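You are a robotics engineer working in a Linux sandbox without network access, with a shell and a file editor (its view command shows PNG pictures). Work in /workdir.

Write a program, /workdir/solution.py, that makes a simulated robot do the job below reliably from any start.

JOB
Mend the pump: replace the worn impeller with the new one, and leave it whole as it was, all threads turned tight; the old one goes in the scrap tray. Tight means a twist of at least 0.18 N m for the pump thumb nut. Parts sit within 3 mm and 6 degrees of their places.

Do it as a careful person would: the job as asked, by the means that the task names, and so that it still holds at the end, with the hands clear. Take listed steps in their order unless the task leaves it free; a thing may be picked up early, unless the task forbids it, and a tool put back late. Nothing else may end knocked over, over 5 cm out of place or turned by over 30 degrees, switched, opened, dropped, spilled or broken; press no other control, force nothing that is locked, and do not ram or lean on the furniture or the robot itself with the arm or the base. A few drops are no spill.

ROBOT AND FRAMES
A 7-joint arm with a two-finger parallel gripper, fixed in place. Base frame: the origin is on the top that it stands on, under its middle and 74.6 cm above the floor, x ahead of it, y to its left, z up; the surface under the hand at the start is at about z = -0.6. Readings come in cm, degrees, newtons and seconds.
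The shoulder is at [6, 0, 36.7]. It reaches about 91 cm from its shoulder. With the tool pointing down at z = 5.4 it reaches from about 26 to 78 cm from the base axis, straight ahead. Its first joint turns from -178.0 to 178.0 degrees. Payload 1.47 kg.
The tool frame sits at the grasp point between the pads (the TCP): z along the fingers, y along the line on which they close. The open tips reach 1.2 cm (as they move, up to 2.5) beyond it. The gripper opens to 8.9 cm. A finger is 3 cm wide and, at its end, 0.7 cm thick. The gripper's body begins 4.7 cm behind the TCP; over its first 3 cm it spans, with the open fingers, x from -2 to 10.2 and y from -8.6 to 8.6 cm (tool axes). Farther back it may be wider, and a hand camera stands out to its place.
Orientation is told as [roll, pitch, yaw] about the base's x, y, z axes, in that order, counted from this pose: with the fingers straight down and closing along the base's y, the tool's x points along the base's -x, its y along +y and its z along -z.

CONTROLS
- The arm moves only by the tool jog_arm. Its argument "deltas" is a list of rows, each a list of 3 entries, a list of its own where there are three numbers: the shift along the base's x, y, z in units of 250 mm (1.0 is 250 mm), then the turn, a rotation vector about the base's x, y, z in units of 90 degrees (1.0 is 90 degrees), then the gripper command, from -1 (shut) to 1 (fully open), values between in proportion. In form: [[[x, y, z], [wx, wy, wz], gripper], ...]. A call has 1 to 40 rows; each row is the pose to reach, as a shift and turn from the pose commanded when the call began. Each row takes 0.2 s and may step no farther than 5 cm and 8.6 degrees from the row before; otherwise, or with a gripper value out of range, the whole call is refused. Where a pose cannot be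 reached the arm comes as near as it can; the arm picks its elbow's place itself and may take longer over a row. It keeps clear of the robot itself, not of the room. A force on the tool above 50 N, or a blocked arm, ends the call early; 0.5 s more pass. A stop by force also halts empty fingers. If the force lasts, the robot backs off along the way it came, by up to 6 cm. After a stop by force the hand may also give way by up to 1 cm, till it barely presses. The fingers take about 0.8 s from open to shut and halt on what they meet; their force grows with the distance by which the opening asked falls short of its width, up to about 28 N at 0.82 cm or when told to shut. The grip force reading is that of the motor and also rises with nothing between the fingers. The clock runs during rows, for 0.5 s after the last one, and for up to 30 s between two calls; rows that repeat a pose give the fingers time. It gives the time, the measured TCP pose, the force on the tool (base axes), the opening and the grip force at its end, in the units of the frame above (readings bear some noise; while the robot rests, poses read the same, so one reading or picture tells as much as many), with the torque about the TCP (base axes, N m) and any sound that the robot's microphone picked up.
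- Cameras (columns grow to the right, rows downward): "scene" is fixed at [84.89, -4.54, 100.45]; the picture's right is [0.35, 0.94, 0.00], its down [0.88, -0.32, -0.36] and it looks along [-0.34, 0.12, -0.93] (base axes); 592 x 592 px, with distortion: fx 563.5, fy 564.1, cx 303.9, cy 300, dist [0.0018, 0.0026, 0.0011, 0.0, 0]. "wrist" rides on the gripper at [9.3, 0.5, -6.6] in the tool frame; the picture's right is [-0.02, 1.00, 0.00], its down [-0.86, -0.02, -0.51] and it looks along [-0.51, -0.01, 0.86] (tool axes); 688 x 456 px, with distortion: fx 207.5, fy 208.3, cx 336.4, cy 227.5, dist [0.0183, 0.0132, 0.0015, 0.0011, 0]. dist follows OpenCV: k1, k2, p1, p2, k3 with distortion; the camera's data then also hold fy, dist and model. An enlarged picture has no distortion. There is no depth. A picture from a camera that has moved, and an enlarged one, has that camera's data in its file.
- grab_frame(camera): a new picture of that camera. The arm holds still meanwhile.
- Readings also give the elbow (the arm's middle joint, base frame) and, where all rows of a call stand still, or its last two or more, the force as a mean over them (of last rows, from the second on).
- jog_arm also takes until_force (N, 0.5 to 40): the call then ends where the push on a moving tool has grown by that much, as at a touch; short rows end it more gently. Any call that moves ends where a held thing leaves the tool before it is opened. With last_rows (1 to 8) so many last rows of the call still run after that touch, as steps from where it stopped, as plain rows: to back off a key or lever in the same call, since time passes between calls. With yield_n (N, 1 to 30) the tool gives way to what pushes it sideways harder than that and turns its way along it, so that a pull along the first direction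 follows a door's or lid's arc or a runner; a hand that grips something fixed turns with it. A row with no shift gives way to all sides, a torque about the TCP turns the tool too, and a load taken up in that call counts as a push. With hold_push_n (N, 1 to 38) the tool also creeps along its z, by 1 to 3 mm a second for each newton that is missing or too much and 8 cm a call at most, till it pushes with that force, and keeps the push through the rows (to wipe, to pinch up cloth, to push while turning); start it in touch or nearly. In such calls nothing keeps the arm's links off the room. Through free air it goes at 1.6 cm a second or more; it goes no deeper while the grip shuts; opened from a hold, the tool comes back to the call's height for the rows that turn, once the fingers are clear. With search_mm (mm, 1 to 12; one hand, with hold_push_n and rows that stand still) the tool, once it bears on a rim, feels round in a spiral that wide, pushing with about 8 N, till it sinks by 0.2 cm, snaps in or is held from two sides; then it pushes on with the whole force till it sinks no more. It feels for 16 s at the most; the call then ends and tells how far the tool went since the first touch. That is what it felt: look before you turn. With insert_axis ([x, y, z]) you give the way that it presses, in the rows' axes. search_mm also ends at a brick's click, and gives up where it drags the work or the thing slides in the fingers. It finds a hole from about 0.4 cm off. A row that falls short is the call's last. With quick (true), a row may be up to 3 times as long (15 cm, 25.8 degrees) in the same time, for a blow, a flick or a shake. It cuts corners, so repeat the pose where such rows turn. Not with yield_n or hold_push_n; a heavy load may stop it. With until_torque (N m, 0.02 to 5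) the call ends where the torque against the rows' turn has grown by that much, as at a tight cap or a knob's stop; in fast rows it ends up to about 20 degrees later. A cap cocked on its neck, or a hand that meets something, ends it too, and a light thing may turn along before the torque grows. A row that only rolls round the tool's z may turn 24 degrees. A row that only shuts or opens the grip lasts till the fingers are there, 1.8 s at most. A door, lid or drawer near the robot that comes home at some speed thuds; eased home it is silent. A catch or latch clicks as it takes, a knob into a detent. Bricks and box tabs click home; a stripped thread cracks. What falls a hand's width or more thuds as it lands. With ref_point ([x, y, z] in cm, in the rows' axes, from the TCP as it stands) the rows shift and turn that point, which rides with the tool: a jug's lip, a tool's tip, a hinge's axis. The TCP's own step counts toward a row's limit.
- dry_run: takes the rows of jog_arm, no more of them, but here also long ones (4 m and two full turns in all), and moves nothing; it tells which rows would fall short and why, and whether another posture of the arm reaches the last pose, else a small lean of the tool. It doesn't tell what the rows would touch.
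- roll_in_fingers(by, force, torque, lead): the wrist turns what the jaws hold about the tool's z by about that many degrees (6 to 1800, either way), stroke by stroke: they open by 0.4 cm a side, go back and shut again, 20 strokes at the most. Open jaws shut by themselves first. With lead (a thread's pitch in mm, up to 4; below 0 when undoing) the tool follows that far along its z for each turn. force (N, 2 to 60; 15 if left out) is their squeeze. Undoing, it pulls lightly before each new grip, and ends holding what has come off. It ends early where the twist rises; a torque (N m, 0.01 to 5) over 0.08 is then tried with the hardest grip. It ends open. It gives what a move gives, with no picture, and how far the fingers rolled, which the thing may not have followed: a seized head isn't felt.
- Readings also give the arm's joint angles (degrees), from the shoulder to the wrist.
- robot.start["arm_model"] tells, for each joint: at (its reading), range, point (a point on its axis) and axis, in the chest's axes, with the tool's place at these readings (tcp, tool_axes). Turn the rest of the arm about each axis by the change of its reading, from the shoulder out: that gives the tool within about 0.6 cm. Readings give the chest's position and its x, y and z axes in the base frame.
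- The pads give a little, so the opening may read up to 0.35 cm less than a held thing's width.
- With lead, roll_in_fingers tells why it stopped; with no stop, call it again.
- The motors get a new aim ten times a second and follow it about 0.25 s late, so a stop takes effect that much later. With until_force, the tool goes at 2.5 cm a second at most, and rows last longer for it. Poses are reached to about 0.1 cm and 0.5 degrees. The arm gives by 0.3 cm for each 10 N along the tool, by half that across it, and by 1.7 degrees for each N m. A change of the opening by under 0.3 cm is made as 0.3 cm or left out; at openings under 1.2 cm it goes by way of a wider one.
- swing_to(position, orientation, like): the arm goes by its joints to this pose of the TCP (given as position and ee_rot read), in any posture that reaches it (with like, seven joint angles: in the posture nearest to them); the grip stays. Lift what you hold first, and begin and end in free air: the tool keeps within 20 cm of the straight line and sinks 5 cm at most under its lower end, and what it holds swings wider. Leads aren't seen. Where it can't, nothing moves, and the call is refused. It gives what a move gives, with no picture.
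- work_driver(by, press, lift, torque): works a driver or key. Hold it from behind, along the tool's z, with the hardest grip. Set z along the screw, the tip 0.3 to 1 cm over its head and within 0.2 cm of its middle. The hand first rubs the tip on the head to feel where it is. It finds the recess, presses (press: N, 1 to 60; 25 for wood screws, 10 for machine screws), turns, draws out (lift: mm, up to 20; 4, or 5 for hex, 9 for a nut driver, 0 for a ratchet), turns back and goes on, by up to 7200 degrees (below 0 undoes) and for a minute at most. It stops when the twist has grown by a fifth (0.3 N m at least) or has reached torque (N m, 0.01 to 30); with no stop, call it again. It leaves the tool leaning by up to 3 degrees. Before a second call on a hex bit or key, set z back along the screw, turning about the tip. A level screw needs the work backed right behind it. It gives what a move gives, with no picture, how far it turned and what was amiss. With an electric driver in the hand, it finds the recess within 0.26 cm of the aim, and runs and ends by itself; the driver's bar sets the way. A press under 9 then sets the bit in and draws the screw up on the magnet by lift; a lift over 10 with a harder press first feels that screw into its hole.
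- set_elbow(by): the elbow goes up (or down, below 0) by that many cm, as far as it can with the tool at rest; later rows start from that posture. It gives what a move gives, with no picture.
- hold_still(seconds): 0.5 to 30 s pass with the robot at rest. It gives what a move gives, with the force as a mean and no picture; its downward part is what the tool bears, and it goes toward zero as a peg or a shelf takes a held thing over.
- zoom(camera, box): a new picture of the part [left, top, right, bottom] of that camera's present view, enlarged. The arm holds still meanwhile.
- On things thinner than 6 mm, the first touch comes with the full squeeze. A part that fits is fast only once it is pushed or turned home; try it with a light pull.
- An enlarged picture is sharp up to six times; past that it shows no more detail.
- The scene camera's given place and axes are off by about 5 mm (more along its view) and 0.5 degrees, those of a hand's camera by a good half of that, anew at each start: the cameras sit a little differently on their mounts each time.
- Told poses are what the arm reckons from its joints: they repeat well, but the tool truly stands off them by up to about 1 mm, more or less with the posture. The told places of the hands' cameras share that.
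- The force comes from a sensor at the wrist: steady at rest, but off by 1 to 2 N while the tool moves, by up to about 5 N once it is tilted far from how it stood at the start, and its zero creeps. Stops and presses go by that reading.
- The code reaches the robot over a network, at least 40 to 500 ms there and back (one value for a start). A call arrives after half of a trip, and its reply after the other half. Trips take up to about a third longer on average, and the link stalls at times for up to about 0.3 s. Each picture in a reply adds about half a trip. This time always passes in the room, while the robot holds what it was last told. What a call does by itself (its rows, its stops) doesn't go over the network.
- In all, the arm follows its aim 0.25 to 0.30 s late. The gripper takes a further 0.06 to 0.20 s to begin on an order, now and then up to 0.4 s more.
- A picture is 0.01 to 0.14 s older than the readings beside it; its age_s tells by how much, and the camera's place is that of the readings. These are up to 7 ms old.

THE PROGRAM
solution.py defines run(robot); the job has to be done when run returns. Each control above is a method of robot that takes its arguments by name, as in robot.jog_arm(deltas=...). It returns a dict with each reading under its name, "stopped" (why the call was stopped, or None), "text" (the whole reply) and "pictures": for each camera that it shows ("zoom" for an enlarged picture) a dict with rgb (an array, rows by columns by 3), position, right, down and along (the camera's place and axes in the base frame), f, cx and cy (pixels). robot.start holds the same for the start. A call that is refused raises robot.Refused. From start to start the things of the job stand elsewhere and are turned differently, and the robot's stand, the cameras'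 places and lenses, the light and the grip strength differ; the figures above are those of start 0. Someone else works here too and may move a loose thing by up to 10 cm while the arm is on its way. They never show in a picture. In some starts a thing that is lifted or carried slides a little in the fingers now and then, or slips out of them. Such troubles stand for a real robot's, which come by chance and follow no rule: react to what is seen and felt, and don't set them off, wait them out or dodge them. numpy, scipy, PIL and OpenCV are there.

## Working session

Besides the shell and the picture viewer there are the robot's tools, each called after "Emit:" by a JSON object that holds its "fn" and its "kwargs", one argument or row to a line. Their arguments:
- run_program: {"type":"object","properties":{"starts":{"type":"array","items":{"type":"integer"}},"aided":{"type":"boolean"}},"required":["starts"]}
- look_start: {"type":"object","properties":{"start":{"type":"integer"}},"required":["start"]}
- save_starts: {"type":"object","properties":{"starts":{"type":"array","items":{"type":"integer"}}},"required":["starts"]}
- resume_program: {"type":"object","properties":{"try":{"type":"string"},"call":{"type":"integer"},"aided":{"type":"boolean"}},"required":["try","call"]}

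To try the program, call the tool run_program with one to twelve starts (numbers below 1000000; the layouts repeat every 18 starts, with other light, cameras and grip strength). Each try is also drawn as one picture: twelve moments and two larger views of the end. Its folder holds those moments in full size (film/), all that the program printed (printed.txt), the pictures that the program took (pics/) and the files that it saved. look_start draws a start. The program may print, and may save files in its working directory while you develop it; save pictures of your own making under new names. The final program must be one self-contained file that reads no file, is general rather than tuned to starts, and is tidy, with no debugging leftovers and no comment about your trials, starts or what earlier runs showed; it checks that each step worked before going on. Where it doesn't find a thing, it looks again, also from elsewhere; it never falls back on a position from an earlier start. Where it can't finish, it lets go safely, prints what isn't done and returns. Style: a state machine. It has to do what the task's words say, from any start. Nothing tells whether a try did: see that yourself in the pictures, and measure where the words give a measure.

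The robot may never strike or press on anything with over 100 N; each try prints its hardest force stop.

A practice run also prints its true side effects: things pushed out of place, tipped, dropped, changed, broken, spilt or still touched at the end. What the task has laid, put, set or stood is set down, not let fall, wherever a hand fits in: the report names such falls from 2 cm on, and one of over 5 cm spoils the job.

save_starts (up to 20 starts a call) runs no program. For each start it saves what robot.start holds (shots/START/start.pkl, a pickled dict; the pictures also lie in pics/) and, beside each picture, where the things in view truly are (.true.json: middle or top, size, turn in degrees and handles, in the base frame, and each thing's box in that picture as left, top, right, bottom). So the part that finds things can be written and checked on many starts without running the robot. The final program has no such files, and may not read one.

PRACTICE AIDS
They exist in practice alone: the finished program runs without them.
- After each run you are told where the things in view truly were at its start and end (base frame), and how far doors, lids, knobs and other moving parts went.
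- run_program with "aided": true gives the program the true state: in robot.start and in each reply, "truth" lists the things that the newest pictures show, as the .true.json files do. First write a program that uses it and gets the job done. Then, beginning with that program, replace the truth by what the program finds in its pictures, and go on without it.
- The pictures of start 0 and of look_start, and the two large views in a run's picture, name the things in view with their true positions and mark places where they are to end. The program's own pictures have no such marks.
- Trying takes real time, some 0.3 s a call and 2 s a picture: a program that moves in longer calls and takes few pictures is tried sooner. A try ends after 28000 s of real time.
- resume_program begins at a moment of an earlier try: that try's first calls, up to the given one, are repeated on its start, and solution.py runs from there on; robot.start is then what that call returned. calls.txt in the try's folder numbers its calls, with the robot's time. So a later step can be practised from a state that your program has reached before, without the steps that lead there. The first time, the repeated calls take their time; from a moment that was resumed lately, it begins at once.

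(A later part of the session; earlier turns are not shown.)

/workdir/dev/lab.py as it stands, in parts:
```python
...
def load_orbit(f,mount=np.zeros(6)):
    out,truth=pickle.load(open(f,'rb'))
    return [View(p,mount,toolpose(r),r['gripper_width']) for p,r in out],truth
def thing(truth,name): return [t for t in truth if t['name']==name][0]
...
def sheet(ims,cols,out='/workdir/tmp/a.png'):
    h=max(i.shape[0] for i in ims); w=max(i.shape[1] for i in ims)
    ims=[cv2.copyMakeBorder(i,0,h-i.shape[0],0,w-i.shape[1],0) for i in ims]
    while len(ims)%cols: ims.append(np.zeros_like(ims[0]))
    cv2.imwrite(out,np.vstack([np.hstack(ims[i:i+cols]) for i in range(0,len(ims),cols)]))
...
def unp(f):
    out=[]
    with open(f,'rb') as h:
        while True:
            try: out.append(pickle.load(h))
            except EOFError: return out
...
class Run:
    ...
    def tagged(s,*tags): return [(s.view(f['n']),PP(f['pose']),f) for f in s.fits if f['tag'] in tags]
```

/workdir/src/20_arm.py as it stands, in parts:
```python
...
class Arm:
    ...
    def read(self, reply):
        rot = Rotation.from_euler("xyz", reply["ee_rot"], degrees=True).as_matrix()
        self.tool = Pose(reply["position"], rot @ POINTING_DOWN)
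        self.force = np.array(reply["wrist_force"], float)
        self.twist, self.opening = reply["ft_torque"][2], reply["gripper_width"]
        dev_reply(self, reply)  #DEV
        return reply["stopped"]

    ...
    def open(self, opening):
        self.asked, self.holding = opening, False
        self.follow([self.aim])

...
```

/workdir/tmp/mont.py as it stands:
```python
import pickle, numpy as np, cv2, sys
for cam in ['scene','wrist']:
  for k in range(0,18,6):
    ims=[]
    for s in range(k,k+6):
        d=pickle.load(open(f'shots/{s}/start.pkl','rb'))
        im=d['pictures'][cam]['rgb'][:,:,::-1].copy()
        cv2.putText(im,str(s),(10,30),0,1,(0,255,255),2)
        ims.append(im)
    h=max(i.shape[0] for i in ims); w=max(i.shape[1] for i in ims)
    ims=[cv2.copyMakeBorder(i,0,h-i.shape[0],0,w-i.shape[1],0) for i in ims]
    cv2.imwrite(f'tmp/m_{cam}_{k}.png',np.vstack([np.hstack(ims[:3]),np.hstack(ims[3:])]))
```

```bash
cd /workdir && cat src/30_job.py
```

```text
# ---------------------------------------------------------------- job

ON_PUMP, IN_HAND, LOOSE, LOST, IN_TRAY = "on the pump", "in the hand", "lying loose", "lost", "in the tray"
SCREWED, PRESSED, LAID = "screwed", "pressed", "laid"
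TRAVEL_HEIGHT = 20.5  # of the TCP over the table
STROKE = 135          # the roll to either side with which a nut is turned
SHIFTED = 12          # how far from its last place a thing is looked for
# Balls that cover the hand behind the fingers: middle in the tool frame, and radius.
HAND = np.array([[9.3, 0, -7.5, 2.7], [5, 0, -7.3, 2.6], [0, 0, -7.3, 2.6], [0, 6, -7.3, 2.6], [0, -6, -7.3, 2.6]])


class Part:
    """A part of the pump. The fingers take it where it is width across, their tips at tip over its foot."""

    def __init__(self, name, shape, seat, fixing, width, tip, symmetry=None, grips=15, place=ON_PUMP):
        self.name, self.shape, self.fixing, self.width, self.tip = name, shape, fixing, width, tip
        self.seat = Pose([seat[0], 0, seat[1]])
        self.symmetry = symmetry      # the turn after which it looks the same; None if it is round
        self.grips = grips            # the turn from one way of gripping it to the next
        self.place, self.fast, self.pose = place, place == ON_PUMP, None
        self.askew = min(4.0, np.degrees(0.25 / shape.radius))  # the tilt with which it may be put in
        self.easy_strokes = 0         # for a nut, the strokes that are known to run free

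    def freedom(self, **others):
        return slack(yaw=4 if self.symmetry else 0, **others)

    def grasp(self, yaw, lean=0.0):
        """The tool pose that holds the part where it lies."""
        tip = self.pose.world(UP * self.tip) + UP * FINGER_HALF_WIDTH * np.sin(np.radians(abs(lean)))
        tool = stance(tip, yaw, lean)
        return tool.shifted(-tool.rot[:, 2] * tip_length(self.width * self.pose.size))


class Job:
    """The state machine. Each state is a method that gives the next one."""

    def __init__(self, robot):
        self.robot, self.arm = robot, Arm(robot)
        self.nuts = [Part("thumb nut", NUT, (x, NUT_Z), SCREWED, 2.62, 0.6) for x in (STUD_X, -STUD_X)]
        self.cover = Part("cover", COVER, (0, RIM_Z), LAID, 5.56, 1.1, symmetry=180, grips=180)
        self.strainer = Part("strainer", STRAINER, (0, STRAINER_Z), LAID, 4.45, 1.1)
        self.cap = Part("shaft cap", CAP, (0, CAP_Z), PRESSED, 1.95, 0.3)
        self.worn = Part("worn impeller", ROUND_IMPELLER, (0, IMPELLER_Z), PRESSED, 1.75, 1.12)
        self.spare = Part("new impeller", IMPELLER, (0, IMPELLER_Z), PRESSED, 1.75, 1.12, symmetry=60, place=LOOSE)
        self.kept = [*self.nuts, self.cover, self.strainer, self.cap]
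        self.parts = [*self.kept, self.worn, self.spare]
        self.part = self.hold = None  # the part being worked on, and its pose in the tool frame
        self.pump = self.tray = self.table = None
        self.mount = np.zeros(6)
        self.lens, self.lens_tool = View(robot.start["pictures"]["wrist"]), self.arm.tool
        self.bad_spots, self.setbacks = [], 0

    def run(self):
        state = self.survey
        state = dev_begin(self, state)  #DEV
        while state:
            dev_state(self, state)  #DEV
            try:
                state = state()
            except Slipped:
                print(f"The {self.part.name} slipped out of the fingers.")
                self.part.pose, self.part.place = self.arm.tool.carry(self.hold), LOST
                state = self.regroup
            except (Trouble, self.robot.Refused) as trouble:
                print(f"Setback in {state.__name__}: {trouble}.")
                log('TROUBLE', trouble)  #DEV
                self.setbacks += 1
                state = self.regroup if self.setbacks < 6 else self.give_up

    # ------------------------------------------------------------ what is where

    @property
    def floor(self):
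        return self.pump.at[2]

    @property
    def ceiling(self):
        return self.floor + TRAVEL_HEIGHT

    def pump_shape(self):
        fitted = [part for part in self.parts if part.place == ON_PUMP]
        return Shape(*BODY.solids, *(solid for part in fitted for solid in placed(part.shape, *part.seat.at[::2])))

    def obstacles(self):
        """Upright cylinders round all known things but the part being worked on: x, y, top and radius."""
        top = RIM_Z + COVER.height * (self.cover.place == ON_PUMP)
        pump = [(0, 0, 0.6, 9.6), (0, 0, top, 3.0), (0, 0, RIM_Z, 7.0), (STUD_X, 0, 11.6, 1.6), (-STUD_X, 0, 11.6, 1.6)]
        things = [(p.shape, p.pose) for p in self.parts if p.place == LOOSE and p is not self.part] + [(TRAY, self.tray)]
        return np.array([[*self.pump.world(row[:3]), row[3]] for row in pump]
                        + [[*pose.at + UP * shape.height, shape.radius] for shape, pose in things])

    def clearance(self, tool):
        balls, things = tool.world(HAND[:, :3])[:, None], self.obstacles()
        gaps = np.maximum(apart(balls, things) - things[:, 3], balls[..., 2] - things[:, 2])
        return (np.minimum(gaps.min(axis=1), balls[:, 0, 2] - self.floor) - HAND[:, 3]).min()

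    def easiest(self, options):
        """Of the options (tool pose, drawback) the best one that the arm reaches with the hand clear."""
        rated = []
        for tool, drawback in options:
            if reachable(tool) and reachable(self.above(tool)):
                clearance = self.clearance(tool)
                doubt = np.maximum(HAND[:, 3] - self.table.room(tool.world(HAND[:, :3])), 0).mean()
                if clearance > 0.3:
                    rated.append((drawback + abs(roll(tool)) / 40 + 5 * max(2.5 - clearance, 0) + 3 * doubt, tool))
        if not rated:
            raise Trouble(f"no way for the hand to get there with the {self.part.name}")
        return min(rated, key=lambda option: option[0])[1]

    def above(self, tool):
        return Pose(at_height(tool.at, self.ceiling), tool.rot)

    def free_spot(self, radius):
        """The place on the bare table, within easy reach, that is next to the pump."""
        spots = level_grid(self.pump.at, 36, 1.0).reshape(-1, 3)
        things = np.array([*self.obstacles(), *self.bad_spots])
        room = np.minimum(self.table.room(spots) + 1, (apart(spots[:, None], things) - things[:, 3]).min(axis=1)) - radius
        reach, distance = apart(spots, SHOULDER), apart(spots, self.pump.at)
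        good = (room > 2.5) & (reach > 27) & (reach < 64) & (distance > 16)
        if not good.any():
            raise Trouble("no free place on the table")
        cost = distance + 0.5 * apart(spots, self.arm.tool.at) + 3 * np.maximum(6 - room, 0)
        return spots[good][cost[good].argmin()]

    # ------------------------------------------------------------ looking

    def look(self, point, radius):
        """An enlarged picture from the hand camera of what lies within radius of the point."""
        as_at_start = self.lens_tool.world(self.arm.tool.local(point))
        half = np.clip(radius * self.lens.pixels_per_cm(as_at_start), 38, self.lens.extent / 2)
        middle = np.clip(self.lens.project(as_at_start), half, self.lens.extent - half)
        box = np.concatenate([middle - half, middle + half]).astype(int).tolist()
        reply = self.robot.zoom(camera="wrist", box=box)
        view = View(reply["pictures"]["zoom"], self.mount, self.arm.tool, self.arm.opening)
        if self.arm.holding:
            view.load = [(self.part.shape, self.arm.tool.carry(self.hold))]
        dev_look(self, reply, view)  #DEV
        return view

    def look_down(self, point, radius):
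        """Takes the hand over the point, or as near as it gets, and looks past what it holds."""
        aside = 4 + self.part.shape.radius / 2 if self.arm.holding else 0
        reach = np.clip(apart(point, SHOULDER) - 5, 25, 66)
        tool = rolled(at_height(SHOULDER + reach * heading(bearing(point)), self.ceiling))
        sides = [tool.shifted(side * tool.rot[:, 1]) for side in (aside, -aside)]
        self.arm.travel(min(sides, key=lambda pose: apart(pose.at, self.arm.tool.at)), self.ceiling)
        return self.look(point, radius)

    def sight_pump(self):
        """Brings the pump's pose up to date and gives the picture."""
        shape, freedom = self.pump_shape(), slack(xy=0.5, yaw=3)
        view = self.look_down(self.pump.world(UP * RIM_Z), 10)
        pose = spot(view, shape, spun(self.pump, (0, -3, 3, -6, 6)), 1.5, freedom)[0]
        if pose.score < SEEN:
            self.arm.rise(self.ceiling + 10)
            view = self.look(self.pump.world(UP * RIM_Z), SHIFTED + 8)
            pose = spot(view, shape, spun(self.pump, range(-60, 61, 5)), SHIFTED, freedom, 3)[0]
        dev_fit(self, 'pump', view, shape, pose, self.pump)  #DEV
        if pose.score < SEEN:
            raise Trouble("the pump is not to be seen")
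        self.pump = pose
        return view

    def sight_tray(self):
        view = self.look_down(self.tray.at, SHIFTED + 6)
        pose = spot(view, TRAY, spun(self.tray, range(0, 180, 6)), SHIFTED + 2, slack(xy=0.5, yaw=4), 3)[0]
        dev_fit(self, 'tray', view, TRAY, pose, self.tray)  #DEV
        if pose.score < SEEN:
            raise Trouble("the scrap tray is not to be seen")
        self.tray = pose
        return view

    def sight_loose(self, part):
        view = self.look_down(part.pose.at, SHIFTED + part.shape.radius)
        others = [other.pose.at for other in self.parts if other is not part and other.place in (LOOSE, IN_TRAY)]
        turns = wrap(np.arange(0, part.symmetry, 6), part.symmetry) if part.symmetry else [0]
        for reach in (2, SHIFTED):
            for pose in spot(view, part.shape, spun(part.pose, turns), reach, part.freedom(xy=0.5, z=0.3, tilt=4), 3):
                dev_fit(self, part.name + ' far', view, part.shape, pose, part.pose)  #DEV
                if pose.score > SEEN and all(apart(pose.at, other) > 1.5 for other in others):
                    part.pose = pose
                    return view
        raise Trouble(f"the {part.name} is not to be seen")

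    def sight_seated(self):
        """How far the part stands above its seat on the pump; None if it is not seen there."""
        part = self.part
        seat = self.pump.carry(part.seat)
        view = self.look(seat.world(UP * part.shape.height / 2), part.shape.radius + 1)
        fits = [refine([view], part.shape, seat.shifted(UP * z), part.freedom(xy=0.03, z=0.3)) for z in (0, 0.3, 0.6)]
        pose = max(fits, key=lambda fit: fit.score)
        dev_fit(self, part.name + ' seated', view, part.shape, pose, seat)  #DEV
        return pose.at[2] - seat.at[2] if pose.score > SEEN else None

    def sight_held(self):
        """Measures how the part sits in the fingers. Tells whether it is seen there, along the tool."""
        part, tool = self.part, self.arm.tool
        taken = tool.carry(self.hold)
        view = self.look(taken.world(UP * part.shape.height / 3), part.shape.radius + 1.0)
        view.load = []
        pose = spot(view, part.shape, [taken], 1.2, part.freedom(xy=0.2, z=0.2, tilt=4))[0]
        dev_fit(self, part.name + ' held', view, part.shape, pose, taken)  #DEV
        if pose.score < SEEN:
            return False
        self.hold = tool.relative(pose)
        if self.hold.tilt < 180 - part.askew:
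            return False
        self.hold.rot = turn(UP * self.hold.yaw) @ turn([180, 0, 0])
        pose = refine([view], part.shape, tool.carry(self.hold), part.freedom(xy=0.2, z=0.2), (0.1, 0.05))
        dev_fit(self, part.name + ' straight', view, part.shape, pose, taken)  #DEV
        self.hold = tool.relative(pose)
        return True

    # ------------------------------------------------------------ handling

    def take(self, tool):
        """Comes down on the part from just above it and grips it."""
        part, arm = self.part, self.arm
        arm.settle(Pose(at_height(tool.at, arm.aim.at[2]), tool.rot))
        if arm.feel(tool.at[2]) and arm.tool.at[2] > tool.at[2] + 0.3:
            raise Trouble(f"the fingers met something over the {part.name}")
        self.grip()
        self.hold = arm.tool.relative(part.pose)
        self.hold.at[1] = 0.0

    def grip(self):
        if not self.arm.grip(self.part.width * self.pump.size):
            raise Trouble(f"the fingers did not get hold of the {self.part.name}")

    def let_go(self):
        self.arm.open(self.part.width * self.pump.size + 0.8)

    def set_down(self, spots, place):
        """Stands the held part on the easiest of the spots and lets go."""
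        part, arm = self.part, self.arm
        axis = self.hold.rot[:, 2]
        level = np.degrees(np.arctan2(axis[0], -axis[2]))
        options = []
        for at, yaw, lean in itertools.product(spots, range(0, 360, 15), (0, -5, 5, -10, 10, -20, 20)):
            tool = stance(at, yaw, level + lean)
            options.append((tool.shifted(at - tool.world(self.hold.at)), abs(lean) + apart(at, spots[0])))
        tool = self.easiest(options)
        arm.travel(tool.shifted(UP * 6.5), self.ceiling)
        if arm.feel(tool.at[2] + 0.8) and arm.tool.at[2] > tool.at[2] + 1.5:
            self.bad_spots.append([*tool.at, part.shape.radius + 2])
            raise Trouble(f"something lies where the {part.name} was to go")
        if not arm.feel(tool.at[2] - 0.8, 2.0, pace=0.15):
            raise Trouble(f"nothing bears the {part.name}")
        arm.ease()
        part.pose, part.place = arm.tool.carry(self.hold), place
        log('set down at', part.pose.at, 'expected z', spots[0][2])  #DEV
        part.pose = Pose(at_height(part.pose.at, spots[0][2]), turn(UP * part.pose.yaw), self.pump.size)
        self.let_go()
        arm.rise(self.ceiling)

    # ------------------------------------------------------------ states

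    def survey(self):
        """Finds the pump, the tray, the new impeller and the bare table, with the arm out of the picture."""
        scene = View(self.robot.start["pictures"]["scene"])
        middle = scene.origin - scene.axes[2] * scene.origin[2] / scene.axes[2, 2]
        self.arm.rise(40)
        self.arm.swing(at_height(SHOULDER + 30 * heading(bearing(middle) - 75), 40))
        view = View(self.robot.grab_frame(camera="scene")["pictures"]["scene"])
        covers = spot(view, ROUND_COVER, [Pose(middle + UP * RIM_Z)], 45, slack(xy=0.5, size=0.03), 4)
        pumps = [spot(view, SHUT_PUMP, spun(cover.shifted(-UP * RIM_Z * cover.size), range(0, 180, 4)), 1.0,
                      slack(xy=0.5, yaw=3, size=0.03))[0] for cover in covers]
        self.pump = max(pumps, key=lambda pose: pose.score)
        self.tray = spot(view, TRAY, spun(Pose(middle), range(0, 180, 8)), 50, slack(xy=0.5, yaw=4), 4)[0]
        self.spare.pose = spot(view, ROUND_IMPELLER, [Pose(middle + UP * BOARD_HEIGHT)], 45, slack(xy=0.5, tilt=5), 4)[0]
        log('survey', [(p.at, p.score) for p in (self.pump, self.tray, self.spare.pose)])  #DEV
        self.table = TableMap(view, self.pump)
        return self.measure

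    def measure(self):
        """Measures the pump and the hand camera's mount from four sides, and the height by touch."""
        arm, views = self.arm, []
        for height, angle, aside in ((13, -135, 6), (6, -45, -3), (13, 45, -6), (6, 135, 3)):
            tool = rolled(self.pump.at + UP * (SHUT_PUMP.height + height), angle)
            arm.move(tool.shifted(aside * tool.rot[:, 1]))
            views.append(self.look(self.pump.world(UP * 10), 9.5))
        pump, mount = calibrate(views, self.pump)
        dev_fit(self, 'pump', views[-1], SHUT_PUMP, pump, self.pump)  #DEV
        if pump.score < SEEN:
            raise Trouble("the pump is not where it was seen")
        spout = pump.world(UP * SHUT_PUMP.height) + UP * tip_length(0)
        arm.asked = 0.0
        arm.move(rolled(spout + UP * 2.5, 90))
        if not arm.feel(spout[2] - 2.5, pace=0.2):
            raise Trouble("the pump's spout is not where it was seen")
        error = UP * (arm.tool.at[2] - spout[2])
        shift = pump.at + error - self.pump.at
        self.pump, self.mount = pump.shifted(error), mount + [*views[0].told[1] @ error, 0, 0, 0]
        log('calibrated', self.pump.at, self.pump.yaw, self.pump.size, self.mount, error)  #DEV
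        self.table.middle = self.pump.at
        self.tray = Pose(at_height(self.tray.at + shift, self.floor), self.tray.rot)
        self.spare.pose = Pose(at_height(self.spare.pose.at + shift, self.floor + BOARD_HEIGHT), size=pump.size)
        return self.choose

    def choose(self):
        """Decides on the next step from where the parts are."""
        if self.arm.holding:
            return self.scrap if self.part is self.worn else self.park
        for self.part in self.parts:
            if self.part.place == LOST:
                return self.find_lost
        if self.worn.place == ON_PUMP:
            self.part = next(part for part in self.parts if part.place == ON_PUMP)
            return self.grip_fitted
        if self.worn.place == LOOSE:
            self.part = self.worn
            return self.fetch
        for self.part in (self.spare, *reversed(self.kept)):
            if self.part.place == LOOSE:
                return self.fetch
            if not self.part.fast:
                return self.tighten if self.part.fixing == SCREWED else self.press_home
        return self.inspect

    def hover_over_seat(self, tool):
        part, arm = self.part, self.arm
        hover = tool.shifted(UP * (max(part.shape.height - part.tip, 2.0) + 1.0))
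        arm.travel(hover, self.ceiling)
        view = self.look(self.pump.world(UP * RIM_Z), 9)
        pump = refine([view], self.pump_shape(), self.pump, slack(xy=0.2, yaw=0.5))
        dev_fit(self, 'pump near', view, self.pump_shape(), pump, self.pump)  #DEV
        if pump.score < SEEN:
            raise Trouble("the pump has moved")
        self.pump = pump

    def seat_grasp(self, angle):
        part = self.part
        part.pose = self.pump.carry(part.seat)
        tools = [part.grasp(part.pose.yaw + turned) for turned in range(0, 360, part.grips)]
        return min(tools, key=lambda tool: abs(roll(tool) - angle))

    def grip_fitted(self):
        part, arm = self.part, self.arm
        arm.asked = part.width * self.pump.size + 0.8
        self.sight_pump()
        angle = -STROKE if part.fixing == SCREWED else 0
        self.hover_over_seat(self.seat_grasp(angle))
        tool = self.seat_grasp(angle)
        if part.fixing == SCREWED:
            proud = UP * (self.sight_seated() or 0.0)
            tool, part.pose = tool.shifted(proud), part.pose.shifted(proud)
        self.take(tool)
        return self.unscrew if part.fixing == SCREWED else self.pull_off

    def on_thread(self):
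        """Tries the held nut with a light pull."""
        arm, z = self.arm, self.arm.aim.at[2]
        held_back = arm.strain(0.5, 3.0)
        if held_back:
            arm.follow([Pose(at_height(arm.aim.at, z), arm.aim.rot)])
        return held_back

    def regrip(self, angle):
        self.let_go()
        self.arm.spin(angle - roll(self.arm.aim))
        self.arm.idle = self.arm.force
        twist = self.arm.twist
        self.grip()
        return twist

    def unscrew(self):
        part = self.part
        for _ in range(14):
            self.arm.spin(2 * STROKE, THREAD_PITCH)
            if not self.on_thread():
                part.place, part.fast = IN_HAND, False
                return self.park
            part.easy_strokes += 1
            self.regrip(-STROKE)
        raise Trouble("the nut does not come off")

    def pull_off(self):
        part, arm = self.part, self.arm
        seated = arm.tool.at[2]
        if arm.feel(seated + PIN_TOP - part.seat.at[2] + 0.4, 18.0, pace=0.3) or arm.load[2] < -5:
            arm.feel(seated - 0.5)
            self.let_go()
            raise Trouble(f"the {part.name} does not come off")
        part.place, part.fast = IN_HAND, False
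        return self.choose

    def park(self):
        self.arm.rise(self.ceiling)  #DEV
        self.sight_held()  #DEV
        self.set_down([self.free_spot(self.part.shape.radius)], LOOSE)
        return self.choose

    def scrap(self):
        self.sight_tray()
        self.sight_held()  #DEV
        middle = self.tray.world(UP * TRAY_FLOOR)
        self.set_down([middle, middle - 1.3 * heading(bearing(middle))], IN_TRAY)
        return self.choose

    def loose_grasp(self):
        part = self.part
        options = []
        for turned, lean in itertools.product(range(0, 360, part.grips), range(-30, 31, 5)):
            at_pump = stance(self.pump.at, self.pump.yaw + turned)
            options.append((part.grasp(part.pose.yaw + turned, lean), abs(lean) + 10 * (not reachable(at_pump))))
        return self.easiest(options)

    def fetch(self):
        part, arm = self.part, self.arm
        arm.asked = part.width + 1.4
        self.sight_loose(part)
        tool = self.loose_grasp()
        arm.travel(tool.shifted(UP * (part.shape.height + 1.5)), self.ceiling)
        near = self.look(part.pose.world(UP * part.shape.height / 2), part.shape.radius + 1.5)
        pose = spot(near, part.shape, [part.pose], 1.2, part.freedom(xy=0.5, z=0.3, tilt=4))[0]
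        dev_fit(self, part.name + ' near', near, part.shape, pose, part.pose)  #DEV
        if pose.score < SEEN:
            raise Trouble(f"the {part.name} has moved")
        part.pose = pose
        lean = np.degrees(np.arcsin(tool.rot[2, 0]))
        self.take(part.grasp(bearing(tool.at) + 180 + roll(tool), lean))
        part.place = IN_HAND
        return self.offer if self.sight_held() else self.park

    def offer(self):
        """Lines the held part up with its seat and lowers it till it bears."""
        part, arm = self.part, self.arm
        self.sight_pump()

        def seating():
            seats = spun(self.pump.carry(part.seat), range(0, 360, part.symmetry or 15))
            tools = [seat.carry(self.hold.relative(Pose([0, 0, 0]))) for seat in seats]
            if part.fixing == SCREWED:
                return min(tools, key=lambda tool: abs(roll(tool) - STROKE))
            return next(filter(reachable, tools))

        entry = (PIN_TOP - part.seat.at[2] + 0.7 * (part is self.strainer)) * self.pump.size
        arm.travel(seating().shifted(UP * (entry + 1.5)), self.ceiling)
        view = self.look(self.pump.world(UP * RIM_Z), 9)
        pump = refine([view], self.pump_shape(), self.pump, slack(xy=0.2, yaw=0.5))
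        dev_fit(self, 'pump near', view, self.pump_shape(), pump, self.pump)  #DEV
        if pump.score > SEEN:
            self.pump = pump
        if not self.sight_held():
            log('SLID')  #DEV
            return self.park
        tool = seating()
        arm.settle(tool.shifted(UP * (entry + 0.4)))
        arm.feel(tool.at[2] - 0.5, 20.0 if part.fixing == PRESSED else 4.0, pace=0.15)
        gap = arm.tool.at[2] - tool.at[2]
        log('offer gap', gap)  #DEV
        if part.fixing == SCREWED:
            return self.start_thread
        arm.ease()
        if gap > 0.5 and not arm.strain(0.4, 5.0):
            raise Trouble(f"the {part.name} does not go in")
        self.let_go()
        part.place = ON_PUMP
        return self.press_home

    def press_home(self):
        """Presses on top of the part with the fingertips, which also tells how high it sits."""
        part, arm = self.part, self.arm
        top = self.pump.carry(part.seat).world(UP * part.shape.height) + UP * tip_length(0)
        arm.rise(top[2] + 1.5)
        if part is self.cap:
            self.sight_seated()  #DEV
            arm.open(0.0)
            arm.settle(Pose(top + UP * 0.8, arm.aim.rot))
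            arm.feel(top[2] - 0.5, 36.0, pace=0.15)
            log('press gap', arm.tool.at[2] - top[2])  #DEV
            arm.rise(top[2] + 1.5)
        gap = self.sight_seated()
        if gap is None or gap > 0.2:
            raise Trouble(f"the {part.name} is not down on its seat")
        part.fast = True
        return self.choose

    def start_thread(self):
        part, arm = self.part, self.arm
        arm.spin(-2 * STROKE, THREAD_PITCH, turning=12, until_torque=0.15)
        arm.ease()
        if not self.on_thread():
            raise Trouble("the nut did not catch its thread")
        part.place = ON_PUMP
        return self.tighten

    def tighten(self):
        part, arm = self.part, self.arm
        for _ in range(12):
            idle = self.regrip(STROKE)
            part.easy_strokes -= 1
            if arm.spin(-2 * STROKE, THREAD_PITCH, turning=22.5 if part.easy_strokes > 1 else 9, until_torque=0.12):
                if roll(arm.aim) < 30 - STROKE:
                    idle = self.regrip(0)
                for _ in range(12):
                    arm.spin(-2.5)
                    if arm.twist - idle > 0.3:
                        self.let_go()
                        arm.rise(arm.tool.at[2] + 3)
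                        self.sight_seated()
                        part.fast = True
                        return self.choose
        raise Trouble("the nut does not come tight")

    def find_lost(self):
        self.robot.grab_frame(camera='scene')
        self.look_down(at_height(self.part.pose.at, self.floor), 20)
        return self.give_up

    def inspect(self):
        self.sight_pump()
        self.arm.rise(self.ceiling + 8)
        print("The pump is mended.")

    def regroup(self):
        if self.part and self.part.place != IN_HAND:
            self.arm.open(self.part.width + 0.8)
        self.arm.rise(self.ceiling)
        return self.choose

    def give_up(self):
        print("Not done.")


def run(robot):
    Job(robot).run()
```

```bash
cd /workdir && cat dev/build.py dev/hooks.py dev/lab.py dev/x1.py dev/x2.py dev/calls.sh dev/from.sh dev/sum.sh dev/mont.py; ls runs; nproc; free -g
```

```text
import glob,sys
def source(dev=False):
    s=''
    for f in sorted(glob.glob('/workdir/src/*.py')):
        if '05_' not in f: s+=open(f).read()
    s=s.replace('#SHAPES\n',open('/workdir/src/05_shapes.py').read()+'\n')
    if not dev: s=''.join(l for l in s.splitlines(True) if '#DEV' not in l)
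    return s
if __name__=='__main__':
    dev='final' not in sys.argv
    s=source(dev)
    if dev:
        for f in ['/workdir/dev/hooks.py']+sys.argv[1:]: s+='\n\n'+open(f).read()
    open('/workdir/solution.py','w').write(s)
    compile(s,'solution.py','exec')
import pickle, sys, os
np.set_printoptions(precision=2, suppress=True, linewidth=200)
DEV = SimpleNamespace(n=0, truth=None, time=0, pic=None)
def log(*a):
    with open('log.txt', 'a') as f: print(*[round(float(x), 3) if isinstance(x, (float, np.floating)) else x for x in a], file=f)
def dev_reply(arm, r):
    DEV.time = r['time']
    f = sys._getframe(2); names = []
    while f and len(names) < 2:
        if f.f_code.co_name not in ('send', 'follow'): names.append(f.f_code.co_name)
        f = f.f_back
    extra = [l[:130] for l in r['text'].split('\n') if not any(l.startswith(k) for k in ('time', 'position', 'ee_rot', 'wrist_force:', 'ft_torque', 'gripper_width', 'grip_force', 'joint', 'elbow', 'chest', 'mean f'))]
    extra = [e.replace('the force on the tool changed by as much as was asked; the commanded pose now lies on the row', 'FORCE')[:110] for e in extra]
    log('   .', DEV.n, r['time'], '<'.join(names), r['position'], r['ee_rot'], 'F', r['wrist_force'], 'T', r['ft_torque'][2], 'w', r['gripper_width'], *extra)
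class Counted:
    def __init__(s, robot): s.r = robot; s.start = robot.start; s.Refused = robot.Refused
    def __getattr__(s, k):
        def call(**kw):
            DEV.n += 1
            return getattr(s.r, k)(**kw)
        return call
def dev_begin(job, state):
    job.robot = job.arm.robot = Counted(job.robot)
    return state
def dev_state(job, state):
    log('STATE', state.__name__, job.part and job.part.name, 'call', DEV.n, 't', DEV.time)
def P4(p): return None if p is None else (p.at, p.rot, p.size, p.score)
def dev_look(job, reply, view):
    DEV.truth = reply.get('truth'); view.n = DEV.n
    with open('looks.pkl', 'ab') as f:
        pickle.dump(dict(n=DEV.n, mount=job.mount, tool=P4(view.tool), opening=view.opening, truth=DEV.truth, pump=P4(job.pump), part=job.part and job.part.name, hold=P4(job.hold) if job.arm.holding else None, places=[p.place for p in job.parts], poses=[P4(p.pose) for p in job.parts]), f)
TRUE = {'pump': 'drain pump', 'tray': 'scrap', 'thumb': 'thumb nut', 'cover': 'pump cover', 'strainer': 'strainer', 'shaft': 'shaft cap', 'worn': 'worn impeller', 'new': 'new impeller'}
def dev_fit(job, tag, view, shape, pose, before):
    t = [x for x in DEV.truth or () if TRUE[tag.split()[0]] in x['name'] and 'centre' in x]
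    t = min(t, key=lambda x: apart(x['centre'], pose.at)) if t else None
    d = (pose.at - before.at) @ job.arm.tool.rot
    log('  FIT', getattr(view, 'n', 0), tag, 'score %.2f' % pose.score, pose.at, 'yaw %.1f tilt %.1f' % (pose.yaw, pose.tilt), 'd(tool)', d, 'dyaw %.1f' % wrap(pose.yaw - before.yaw), *(('TRUE', t['centre'], t.get('yaw'), t.get('tilt'), t.get('foot_top_z')) if t else ()))
    with open('fits.pkl', 'ab') as f: pickle.dump(dict(n=getattr(view, 'n', 0), tag=tag, pose=P4(pose), before=P4(before)), f)
import sys,pickle,glob,json,time
sys.path.insert(0,'/workdir/dev')
import build
exec(build.source(),globals())
if 'tip_length' not in globals():
    def tip_length(w): return 1.2+np.sqrt(5.5**2-(w/2-0.9)**2)-4.204
np.set_printoptions(precision=3,suppress=True,linewidth=170)
def toolpose(r): return Pose(r['position'],Rotation.from_euler('xyz',r['ee_rot'],degrees=True).as_matrix()@np.diag([-1.,1,-1]))
def load_orbit(f,mount=np.zeros(6)):
    out,truth=pickle.load(open(f,'rb'))
    return [View(p,mount,toolpose(r),r['gripper_width']) for p,r in out],truth
def thing(truth,name): return [t for t in truth if t['name']==name][0]
def draw(view,items,crop=None,size=None):
    im=np.ascontiguousarray(view.rgb[:,:,::-1].astype('u1')); k=1; o=np.zeros(2)
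    px=[view.project(sh.edges(p,view)[0]) for sh,p in items]
    if crop and len(px[0]):
        c=(px[0].min(0)+px[0].max(0))/2; h=max((px[0].max(0)-px[0].min(0)).max()/2*crop,10); k=size/(2*h); o=c-h
        im=cv2.warpAffine(im,np.array([[k,0,-k*o[0]],[0,k,-k*o[1]]]),(size,size),flags=cv2.INTER_CUBIC)
    for q,col in zip(px,[(0,255,0),(0,0,255),(255,255,0),(255,0,255)]*9):
        for u,v in (q-o)*k: cv2.circle(im,(int(round(u)),int(round(v))),1,col,-1)
    return im
def sheet(ims,cols,out='/workdir/tmp/a.png'):
    h=max(i.shape[0] for i in ims); w=max(i.shape[1] for i in ims)
    ims=[cv2.copyMakeBorder(i,0,h-i.shape[0],0,w-i.shape[1],0) for i in ims]
    while len(ims)%cols: ims.append(np.zeros_like(ims[0]))
    cv2.imwrite(out,np.vstack([np.hstack(ims[i:i+cols]) for i in range(0,len(ims),cols)]))
def dims(cases,shape,window=0.1):
    """per rim: least-squares (outward, up) correction over cases=[(views,pose)]"""
    for pts,out,_ in shape.rims:
        if not len(pts): continue
        A=[];b=[]
        for views,pose in cases:
            for v in views:
                key=(id(v),id(shape),window,tuple(pose.at))
                if key not in _c: _c[key]=match_edges(v,shape,pose,window)
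                m=_c[key]
                if not m: continue
                d=np.linalg.norm(m.points[:,None]-pts,axis=2); sel=d.min(1)<1e-4
                if not sel.any(): continue
                P=m.points[sel]; o=out[d.argmin(1)[sel]]
                f=lambda Q:((v.project(pose.world(Q))-m.pixels[sel])*m.across[sel]).sum(1)/m.noise
                e=f(P); A.append(np.c_[(f(P+.01*o)-e)/.01,(f(P+.01*UP)-e)/.01]); b.append(e)
        if not A: continue
        A=np.vstack(A); b=np.concatenate(b)
        best=min((least_squares(lambda x:np.r_[A@x+b,x*2],x0,loss='cauchy') for x0 in ([0,0],[window/2,0],[-window/2,0],[0,window],[0,-window])),key=lambda r:r.cost)
        e=A@best.x+b
        print('rim p0',pts[0],'n',out[0][:2],'N',len(b),'d_out,d_z',best.x,'inl %.2f'%(abs(e)<1.5).mean())
_c={}
def load_pic(f):
    p=json.load(open(f[:-4]+'.json')); p['rgb']=cv2.imread(f)[:,:,::-1]; return p
def unp(f):
    out=[]
    with open(f,'rb') as h:
        while True:
            try: out.append(pickle.load(h))
            except EOFError: return out
def PP(t): return None if t is None else Pose(*t)
class Run:
    def __init__(s,name):
        s.d='/workdir/runs/'+name; s.looks={l['n']:l for l in unp(s.d+'/looks.pkl')}; s.fits=unp(s.d+'/fits.pkl')
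        fs=sorted(glob.glob(s.d+'/pics/*_zoom.png'),key=lambda f:int(f.split('/')[-1].split('_')[0]))
        for l,f in zip(s.looks.values(),fs[len(fs)-len(s.looks):]): l['file']=f
    def view(s,n):
        l=s.looks[n]; return View(load_pic(l['file']),l['mount'],PP(l['tool']),l['opening'])
    def tagged(s,*tags): return [(s.view(f['n']),PP(f['pose']),f) for f in s.fits if f['tag'] in tags]
def exp_nut(self):
    part, arm = self.part, self.arm
    W = part.width * self.pump.size
    def regrip(angle):
        arm.open(W + .8); arm.spin(angle - roll(arm.aim)); z = arm.twist; arm.grip(W); return z
    def tr():
        self.look(self.pump.world(UP*RIM_Z), 9); log('TR', [(t['name'], t['yaw']) for t in DEV.truth if 'nut' in t['name'] or 'drain pump' in t['name'] or 'cover' in t['name']])
    for i in range(3):
        zero = regrip(STROKE)
        if arm.spin(-200, THREAD_PITCH, turning=7, until_torque=0.1): break
    tr()
    T = []
    for i in range(30):
        arm.spin(-2); T.append(round(arm.twist - zero, 2))
        if i % 5 == 4: tr()
        if T[-1] > (0.26 if part is self.nuts[0] else 1.0): break
    log('TIGHTEN', T); tr()
    zero = regrip(0); T = []
    for i in range(14):
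        arm.spin(1.5); T.append(round(arm.twist - zero, 2))
    log('LOOSEN', T); tr()
    arm.open(W + .8); arm.rise(self.ceiling)
    if part is self.nuts[0]:
        self.part = self.nuts[1]
        return self.grip_fitted
Job.unscrew = exp_nut
def exp(self):
    arm = self.arm; self.part = self.cap
    def dry(goal):
        poses = [self.above(goal), goal]
        rows = [[((p.at - arm.aim.at) / 25).tolist(), (turn_between(arm.aim.rot, p.rot) / 90).tolist(), 0.0] for p in poses]
        return self.robot.dry_run(deltas=rows)
    at = self.free_spot(8); log('spot', at, apart(at, SHOULDER))
    arm.rise(self.ceiling); arm.asked = 2.4
    arm.travel(rolled(at + UP * 20), self.ceiling)
    r = dry(rolled(at + UP * 3)); log({k: v for k, v in r.items()})
    r = dry(rolled(np.array([20., 10, 3]))); log({k: v for k, v in r.items()})
    for R in (28, 45, 60):
        for lean in (-30, 45, 60):
            out = []
            for ro in (0, 45, 90, 135):
                p = at_height(SHOULDER + R * heading(bearing(at)), 3)
                t = stance(p, bearing(p) + 180 + ro, lean)
                out.append((ro, bool(reachable(t)), dry(t)['text'][:150]))
            log('DRY', R, lean, out)
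    for lean in (0, -15, -30, -38, 15, 30, 45, 60, 68, 75):
        opts = []
        for ro in range(-150, 151, 10):
            t = stance(at + UP * 1.5, bearing(at) + 180 + ro, lean); t = t.shifted(-t.rot[:, 2] * 2.5)
            back = t.world([[0, 0, -d] for d in (8, 14, 20, 26)] + [[9, 0, -7]])
            if reachable(t): opts.append((-min(apart(back, self.pump.at).min(), 24) - min(self.table.room(back).min(), 8) + abs(ro) / 100, ro, t))
        _, ro, t = min(opts, key=lambda o: o[0])
        try:
            arm.travel(t.shifted(UP * 6), self.ceiling + 3)
            hit = arm.feel(t.at[2] - 2.5, 4, pace=0.25)
            tip = arm.tool.world(UP * tip_length(arm.opening))
            r = self.robot.hold_still(seconds=0.5)
            log('LEAN', lean, ro, hit, 'tip height', tip[2] - self.floor, 'F', arm.load, 'T', np.array(r['ft_torque']) @ arm.tool.rot, r['joint angles'])
            self.robot.grab_frame(camera='scene')
            arm.ease(); arm.rise(self.ceiling + 3)
        except Trouble as e:
            log('LEAN', lean, e)
Job.choose = exp
#!/bin/bash
# calls.sh run from to
awk -v a=$2 -v b=$3 '{ if ($1==".") n=$2; if (n>=a && n<=b) print }' /workdir/runs/$1/log.txt | sed 's/  */ /g; s/FORCE.*/FORCE/; s/, /,/g' | cut -c1-${4:-190}
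#!/bin/bash
# from.sh run pattern n
awk -v p="$2" '$0~p{f=1} f' /workdir/runs/$1/log.txt | head -$3 | sed 's/  */ /g; s/FORCE.*/FORCE/; s/, /,/g; s/; the commanded.*//' | cut -c1-${4:-165}
#!/bin/bash
# sum.sh runindex : troubles, slides, sounds
for d in /workdir/runs/$1_start*; do echo "== $(basename $d)"; grep -E 'TROUBLE|SLID|SLIP|heard: [^ps]|left|gap' $d/log.txt | sed 's/  */ /g; s/, /,/g' | cut -c1-200 | tr '\n' ';' | sed 's/offer gap /g/g; s/press gap /p/g'; echo; done
import sys,cv2,numpy as np
# mont.py out cols size files...
out=sys.argv[1]; cols=int(sys.argv[2]); S=int(sys.argv[3]); ims=[]
for f in sys.argv[4:]:
    im=cv2.imread(f); k=S/max(im.shape[:2]); im=cv2.resize(im,None,fx=k,fy=k,interpolation=cv2.INTER_AREA if k<1 else cv2.INTER_CUBIC)
    p=f.split('/')
    cv2.putText(im,(p[1][:14]+' ' if len(p)>3 else '')+p[-1][:-4],(4,14),0,0.45,(0,255,255),1); ims.append(im)
h=max(i.shape[0] for i in ims); w=max(i.shape[1] for i in ims)
ims=[cv2.copyMakeBorder(i,0,h-i.shape[0],0,w-i.shape[1],0) for i in ims]
while len(ims)%cols: ims.append(np.zeros_like(ims[0]))
cv2.imwrite(out,np.vstack([np.hstack(ims[i:i+cols]) for i in range(0,len(ims),cols)]))
002_start12
003_start12
004_start12
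005_start7
006_start2
006_start7
007_start7
008_start7
009_start0
009_start1
009_start10
009_start15
009_start3
009_start4
009_start6
009_start9
010_start0
010_start12
010_start3
010_start7
011_start0
011_start12
011_start3
011_start9
012_start0
012_start1
012_start12
012_start2
012_start3
012_start4
012_start5
012_start6
013_start12
013_start7
2
               total        used        free      shared  buff/cache   available
Mem:               3           0           3           0           0           3
Swap:              0           0           0
```

View /workdir/start0/pics/000_scene.png

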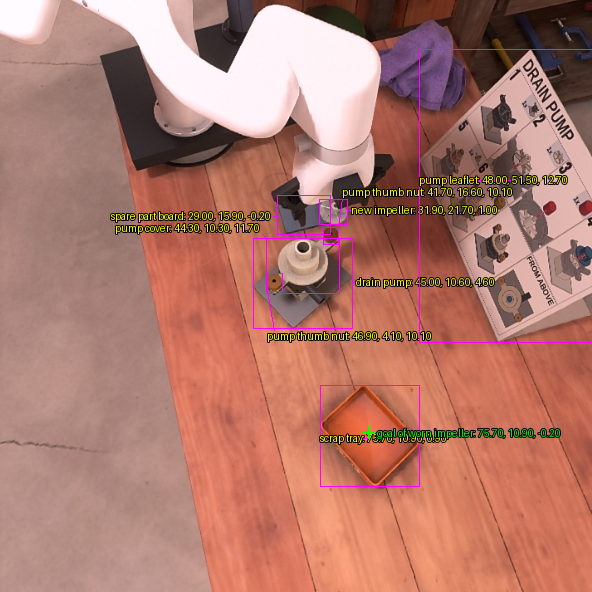

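```bash
cd /workdir && for s in 2 3 5 12; do echo "== $s"; grep -n -B7 -A3 'left the tool' runs/012_start$s/log.txt | sed 's/  */ /g; s/, /,/g' | cut -c1-260; done; cat runs/012_start3/printed.txt; ls runs/012_start3 runs/012_start3/film
```

```text
== 2
520- FIT 430 thumb nut near score 0.95 [51.84 33.78 -0.36] yaw 149.7 tilt 0.1 d(tool) [ 0.22 0.02 -0.01] dyaw 0.3 TRUE [51.9,33.8,0.7] -128.0 0 [-0.2,1.5]
521- . 431 678.8 move<settle [51.81,33.77,5.92] [0.2,0.3,-150.4] F [-0.2,-0.2,0.4] T -0.01 w 4.06
522- . 432 680.8 feel<take [51.85,33.77,2.77] [-0.2,0.0,-150.4] F [-0.4,-0.1,0.3] T 0.0 w 4.06
523- . 433 682.1 open<grip [51.86,33.76,2.76] [-0.2,0.0,-150.4] F [-0.4,-0.5,0.4] T 0.01 w 2.5
524- FIT 434 thumb nut held score 1.00 [51.85 33.8 -0.32] yaw 149.7 tilt 0.2 d(tool) [ 0.02 -0.03 -0.04] dyaw -0.0 TRUE [51.9,33.9,0.7] -128.0 0 [-0.2,1.5]
525- FIT 434 thumb nut straight score 0.98 [51.84 33.8 -0.33] yaw 149.7 tilt 0.2 d(tool) [ 0. -0.04 -0.03] dyaw 0.0 TRUE [51.9,33.9,0.7] -128.0 0 [-0.2,1.5]
526-STATE offer thumb nut call 434 t 682.1
527: . 435 683.6 move<travel [51.8,33.81,14.87] [-0.2,0.0,-150.3] F [-0.5,-0.3,-0.3] T -0.01 w 0.0 stopped in row 5: the held thing left the tool; the commanded pose is now the measured one
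528- . 436 685.1 move<travel [51.79,33.79,14.87] [-0.2,0.0,-150.4] F [-0.1,-0.2,0.5] T 0.0 w 0.0
529-STATE regroup thumb nut call 436 t 685.1
530- . 437 686.3 open<regroup [51.78,33.8,14.87] [-0.2,0.0,-150.3] F [-0.1,-0.2,0.5] T 0.0 w 3.39
== 3
134- . 124 225.1 open<grip [56.21,25.6,12.2] [-0.3,-0.1,72.0] F [1.8,-1.0,0.0] T -0.01 w 2.44
135- . 125 228.5 spin<unscrew [56.25,25.55,12.22] [0.3,0.1,-18.2] F [0.2,-0.5,-0.2] T 0.01 w 2.44
136- . 126 229.5 strain<on_thread [56.29,25.54,12.32] [0.4,0.1,-18.1] F [0.3,-0.4,0.0] T 0.0 w 2.44
137- . 127 230.6 strain<on_thread [56.29,25.54,12.52] [0.4,0.1,-18.1] F [0.3,-0.5,-0.7] T 0.01 w 2.44
138- . 128 231.6 strain<on_thread [56.29,25.56,12.59] [0.4,0.1,-18.1] F [0.1,-0.5,-0.8] T 0.0 w 2.44
139- . 129 232.7 strain<on_thread [56.27,25.54,12.8] [0.4,0.1,-18.1] F [0.0,-0.2,-0.6] T 0.0 w 2.44
140-STATE park thumb nut call 129 t 232.7
141: . 130 233.9 move<rise [56.31,25.5,19.71] [0.1,-0.1,-18.0] F [0.0,-0.1,-0.1] T 0.0 w 0.0 heard: thud stopped in row 3: the held thing left the tool; the commanded pose is now the measured one
142- . 131 235.3 move<rise [56.31,25.5,19.71] [0.1,-0.1,-18.0] F [-0.1,-0.4,-0.1] T 0.0 w 0.0
143-STATE regroup thumb nut call 131 t 235.3
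144- . 132 237.0 open<regroup [56.31,25.51,19.7] [0.1,-0.1,-18.0] F [0.0,-0.2,-0.2] T 0.0 w 3.4
== 5
113- . 103 195.6 spin<unscrew [45.43,13.85,12.77] [-0.2,-0.1,-25.7] F [0.0,-2.1,-0.7] T 0.01 w 2.48
114- . 104 197.5 strain<on_thread [45.44,13.9,12.84] [-0.1,0.0,-25.9] F [0.1,0.2,-1.0] T 0.0 w 2.48
115- . 105 198.6 strain<on_thread [45.5,13.81,12.95] [-0.1,0.0,-25.9] F [0.1,0.7,-0.8] T 0.01 w 2.48
116- . 106 199.8 strain<on_thread [45.47,13.87,13.1] [-0.1,0.0,-25.8] F [0.0,0.8,-1.0] T 0.01 w 2.48
117- . 107 200.8 strain<on_thread [45.47,13.81,13.2] [-0.1,0.0,-25.9] F [-0.2,0.6,-0.9] T 0.01 w 2.48
118- . 108 202.0 strain<on_thread [45.42,13.93,13.38] [-0.1,0.0,-25.8] F [-0.1,0.4,-0.7] T 0.01 w 2.48
119-STATE park thumb nut call 108 t 202.0
120: . 109 203.3 move<rise [45.37,13.82,19.97] [-0.1,0.0,-25.9] F [0.3,0.7,-0.3] T 0.02 w 0.0 stopped in row 3: the held thing left the tool; the commanded pose is now the measured one
121- . 110 204.8 move<rise [45.38,13.82,19.95] [-0.1,0.0,-25.9] F [0.1,0.6,-0.3] T 0.01 w 0.0
122-STATE regroup thumb nut call 110 t 204.8
123- . 111 206.2 open<regroup [45.37,13.82,19.94] [-0.1,0.0,-25.8] F [0.2,0.8,0.0] T 0.01 w 3.39
== 12
165- . 150 267.1 move<settle [44.22,3.64,17.78] [-0.1,0.0,-150.0] F [0.4,0.0,0.0] T -0.01 w 6.47
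166- . 151 270.1 feel<take [44.19,3.59,11.82] [-0.1,-0.1,-150.0] F [0.2,0.1,-0.1] T -0.01 w 6.47
167- . 152 271.8 open<grip [44.23,3.58,11.85] [-0.1,0.0,-150.0] F [0.5,-0.3,0.3] T 0.0 w 5.72
168-STATE pull_off cover call 152 t 271.8
169- . 153 273.6 feel<pull_off [44.22,3.6,13.4] [-0.1,0.0,-150.0] F [0.3,0.0,-0.6] T -0.02 w 5.72
170-STATE choose cover call 153 t 273.6
171-STATE park cover call 153 t 273.6
172: . 154 274.9 move<rise [44.18,3.62,19.67] [-0.1,0.0,-150.1] F [0.2,-0.2,0.3] T -0.01 w 2.6 stopped in row 3: the held thing left the tool; the commanded pose is now the measured one
173- . 155 276.3 move<rise [44.17,3.62,19.65] [-0.1,0.0,-150.1] F [0.3,0.1,0.0] T -0.01 w 0.0
174-STATE regroup cover call 155 t 276.3
175- . 156 277.7 open<regroup [44.17,3.62,19.64] [-0.1,0.0,-150.1] F [0.2,0.1,-0.1] T -0.01 w 6.37
The thumb nut slipped out of the fingers.
Not done.
runs/012_start3:
calls.txt
film
film.png
fits.pkl
log.txt
looks.pkl
pics
printed.txt
solution.py

runs/012_start3/film:
00_0s.png
01_12s.png
02_32s.png
03_50s.png
04_70s.png
05_87s.png
06_106s.png
07_125s.png
08_153s.png
09_184s.png
10_218s.png
11_242s.png
```

```bash
cd /workdir && cat > tmp/t.py <<'E'
exec(open('dev/lab.py').read())
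vs,truth=load_orbit('runs/008_start7/body.pkl')
print(len(vs)); print(thing(truth,'drain pump'))
for s in ('012_start3','012_start2'):
    l=unp('runs/%s/looks.pkl'%s)[-1]
    print([t for t in l['truth'] if 'nut' in t['name']])
print([ (t['name'],t.get('size')) for t in l['truth']])
E
python3 tmp/t.py; python3 dev/mont.py tmp/a.png 3 520 runs/013_start7/pics/*scene*.png 2>&1 | tail -1; ls runs/013_start7/pics | tail -20
```

```text
4
{'name': 'drain pump', 'centre': [52.5, 13.7, 4.7], 'size': [15.5, 13.0, 10.3], 'yaw': -12.0, 'tilt': 0, 'foot_top_z': [-0.4, 9.9]}
[{'name': 'pump thumb nut', 'centre': [62.5, 37.8, 0.4], 'size': [2.6, 2.6, 1.7], 'yaw': 82.0, 'tilt': 90, 'foot_top_z': [-1.3, 2.1]}, {'name': 'pump thumb nut', 'centre': [44.2, 45.7, 0.1], 'size': [2.6, 2.6, 1.7], 'yaw': -21.0, 'tilt': 0, 'foot_top_z': [-0.8, 0.9]}]
[{'name': 'pump thumb nut', 'centre': [37.0, 17.2, 10.3], 'size': [2.7, 2.7, 1.7], 'yaw': -119.0, 'tilt': 0, 'foot_top_z': [9.5, 11.2]}, {'name': 'pump thumb nut', 'centre': [47.2, 31.8, 0.7], 'size': [2.7, 2.7, 1.7], 'yaw': -18.0, 'tilt': 180, 'foot_top_z': [-0.2, 1.5]}]
[('drain pump', [15.7, 13.1, 10.4]), ('new impeller', [5.8, 5.8, 2.1]), ('lint strainer', [7.6, 7.6, 3.1]), ('pump cover', [15.7, 8.9, 6.1]), ('pump thumb nut', [2.7, 2.7, 1.7]), ('pump thumb nut', [2.7, 2.7, 1.7]), ('worn impeller', [5.8, 5.8, 2.1]), ('drainer scrap', [13.4, 10.4]), ('pump leaflet', [42.0, 19.3, 26.5]), ('scrap tray', [14.0, 11.0, 3.0]), ('spare part board', [9.7, 9.7, 0.8])]
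066_scene.json
066_scene.png
075_scene.json
075_scene.png
084_scene.json
084_scene.png
093_scene.json
093_scene.png
103_scene.json
103_scene.png
112_scene.json
112_scene.png
120_scene.json
120_scene.png
129_scene.json
129_scene.png
137_scene.json
137_scene.png
146_scene.json
146_scene.png
```

```bash
cd /workdir && cat > tmp/t.py <<'E'
exec(open('dev/lab.py').read())
ims=[]
for r in ('012_start1','012_start6','012_start2'):
    R=Run(r)
    T=R.tagged('pump')
    for k in (5,6):
        v,p,f=T[k]
        ims.append(cv2.resize(v.rgb[:,:,::-1].astype('u1'),(500,500)))
sheet(ims,3)
E
python3 tmp/t.py
```

```text
(no output)
```

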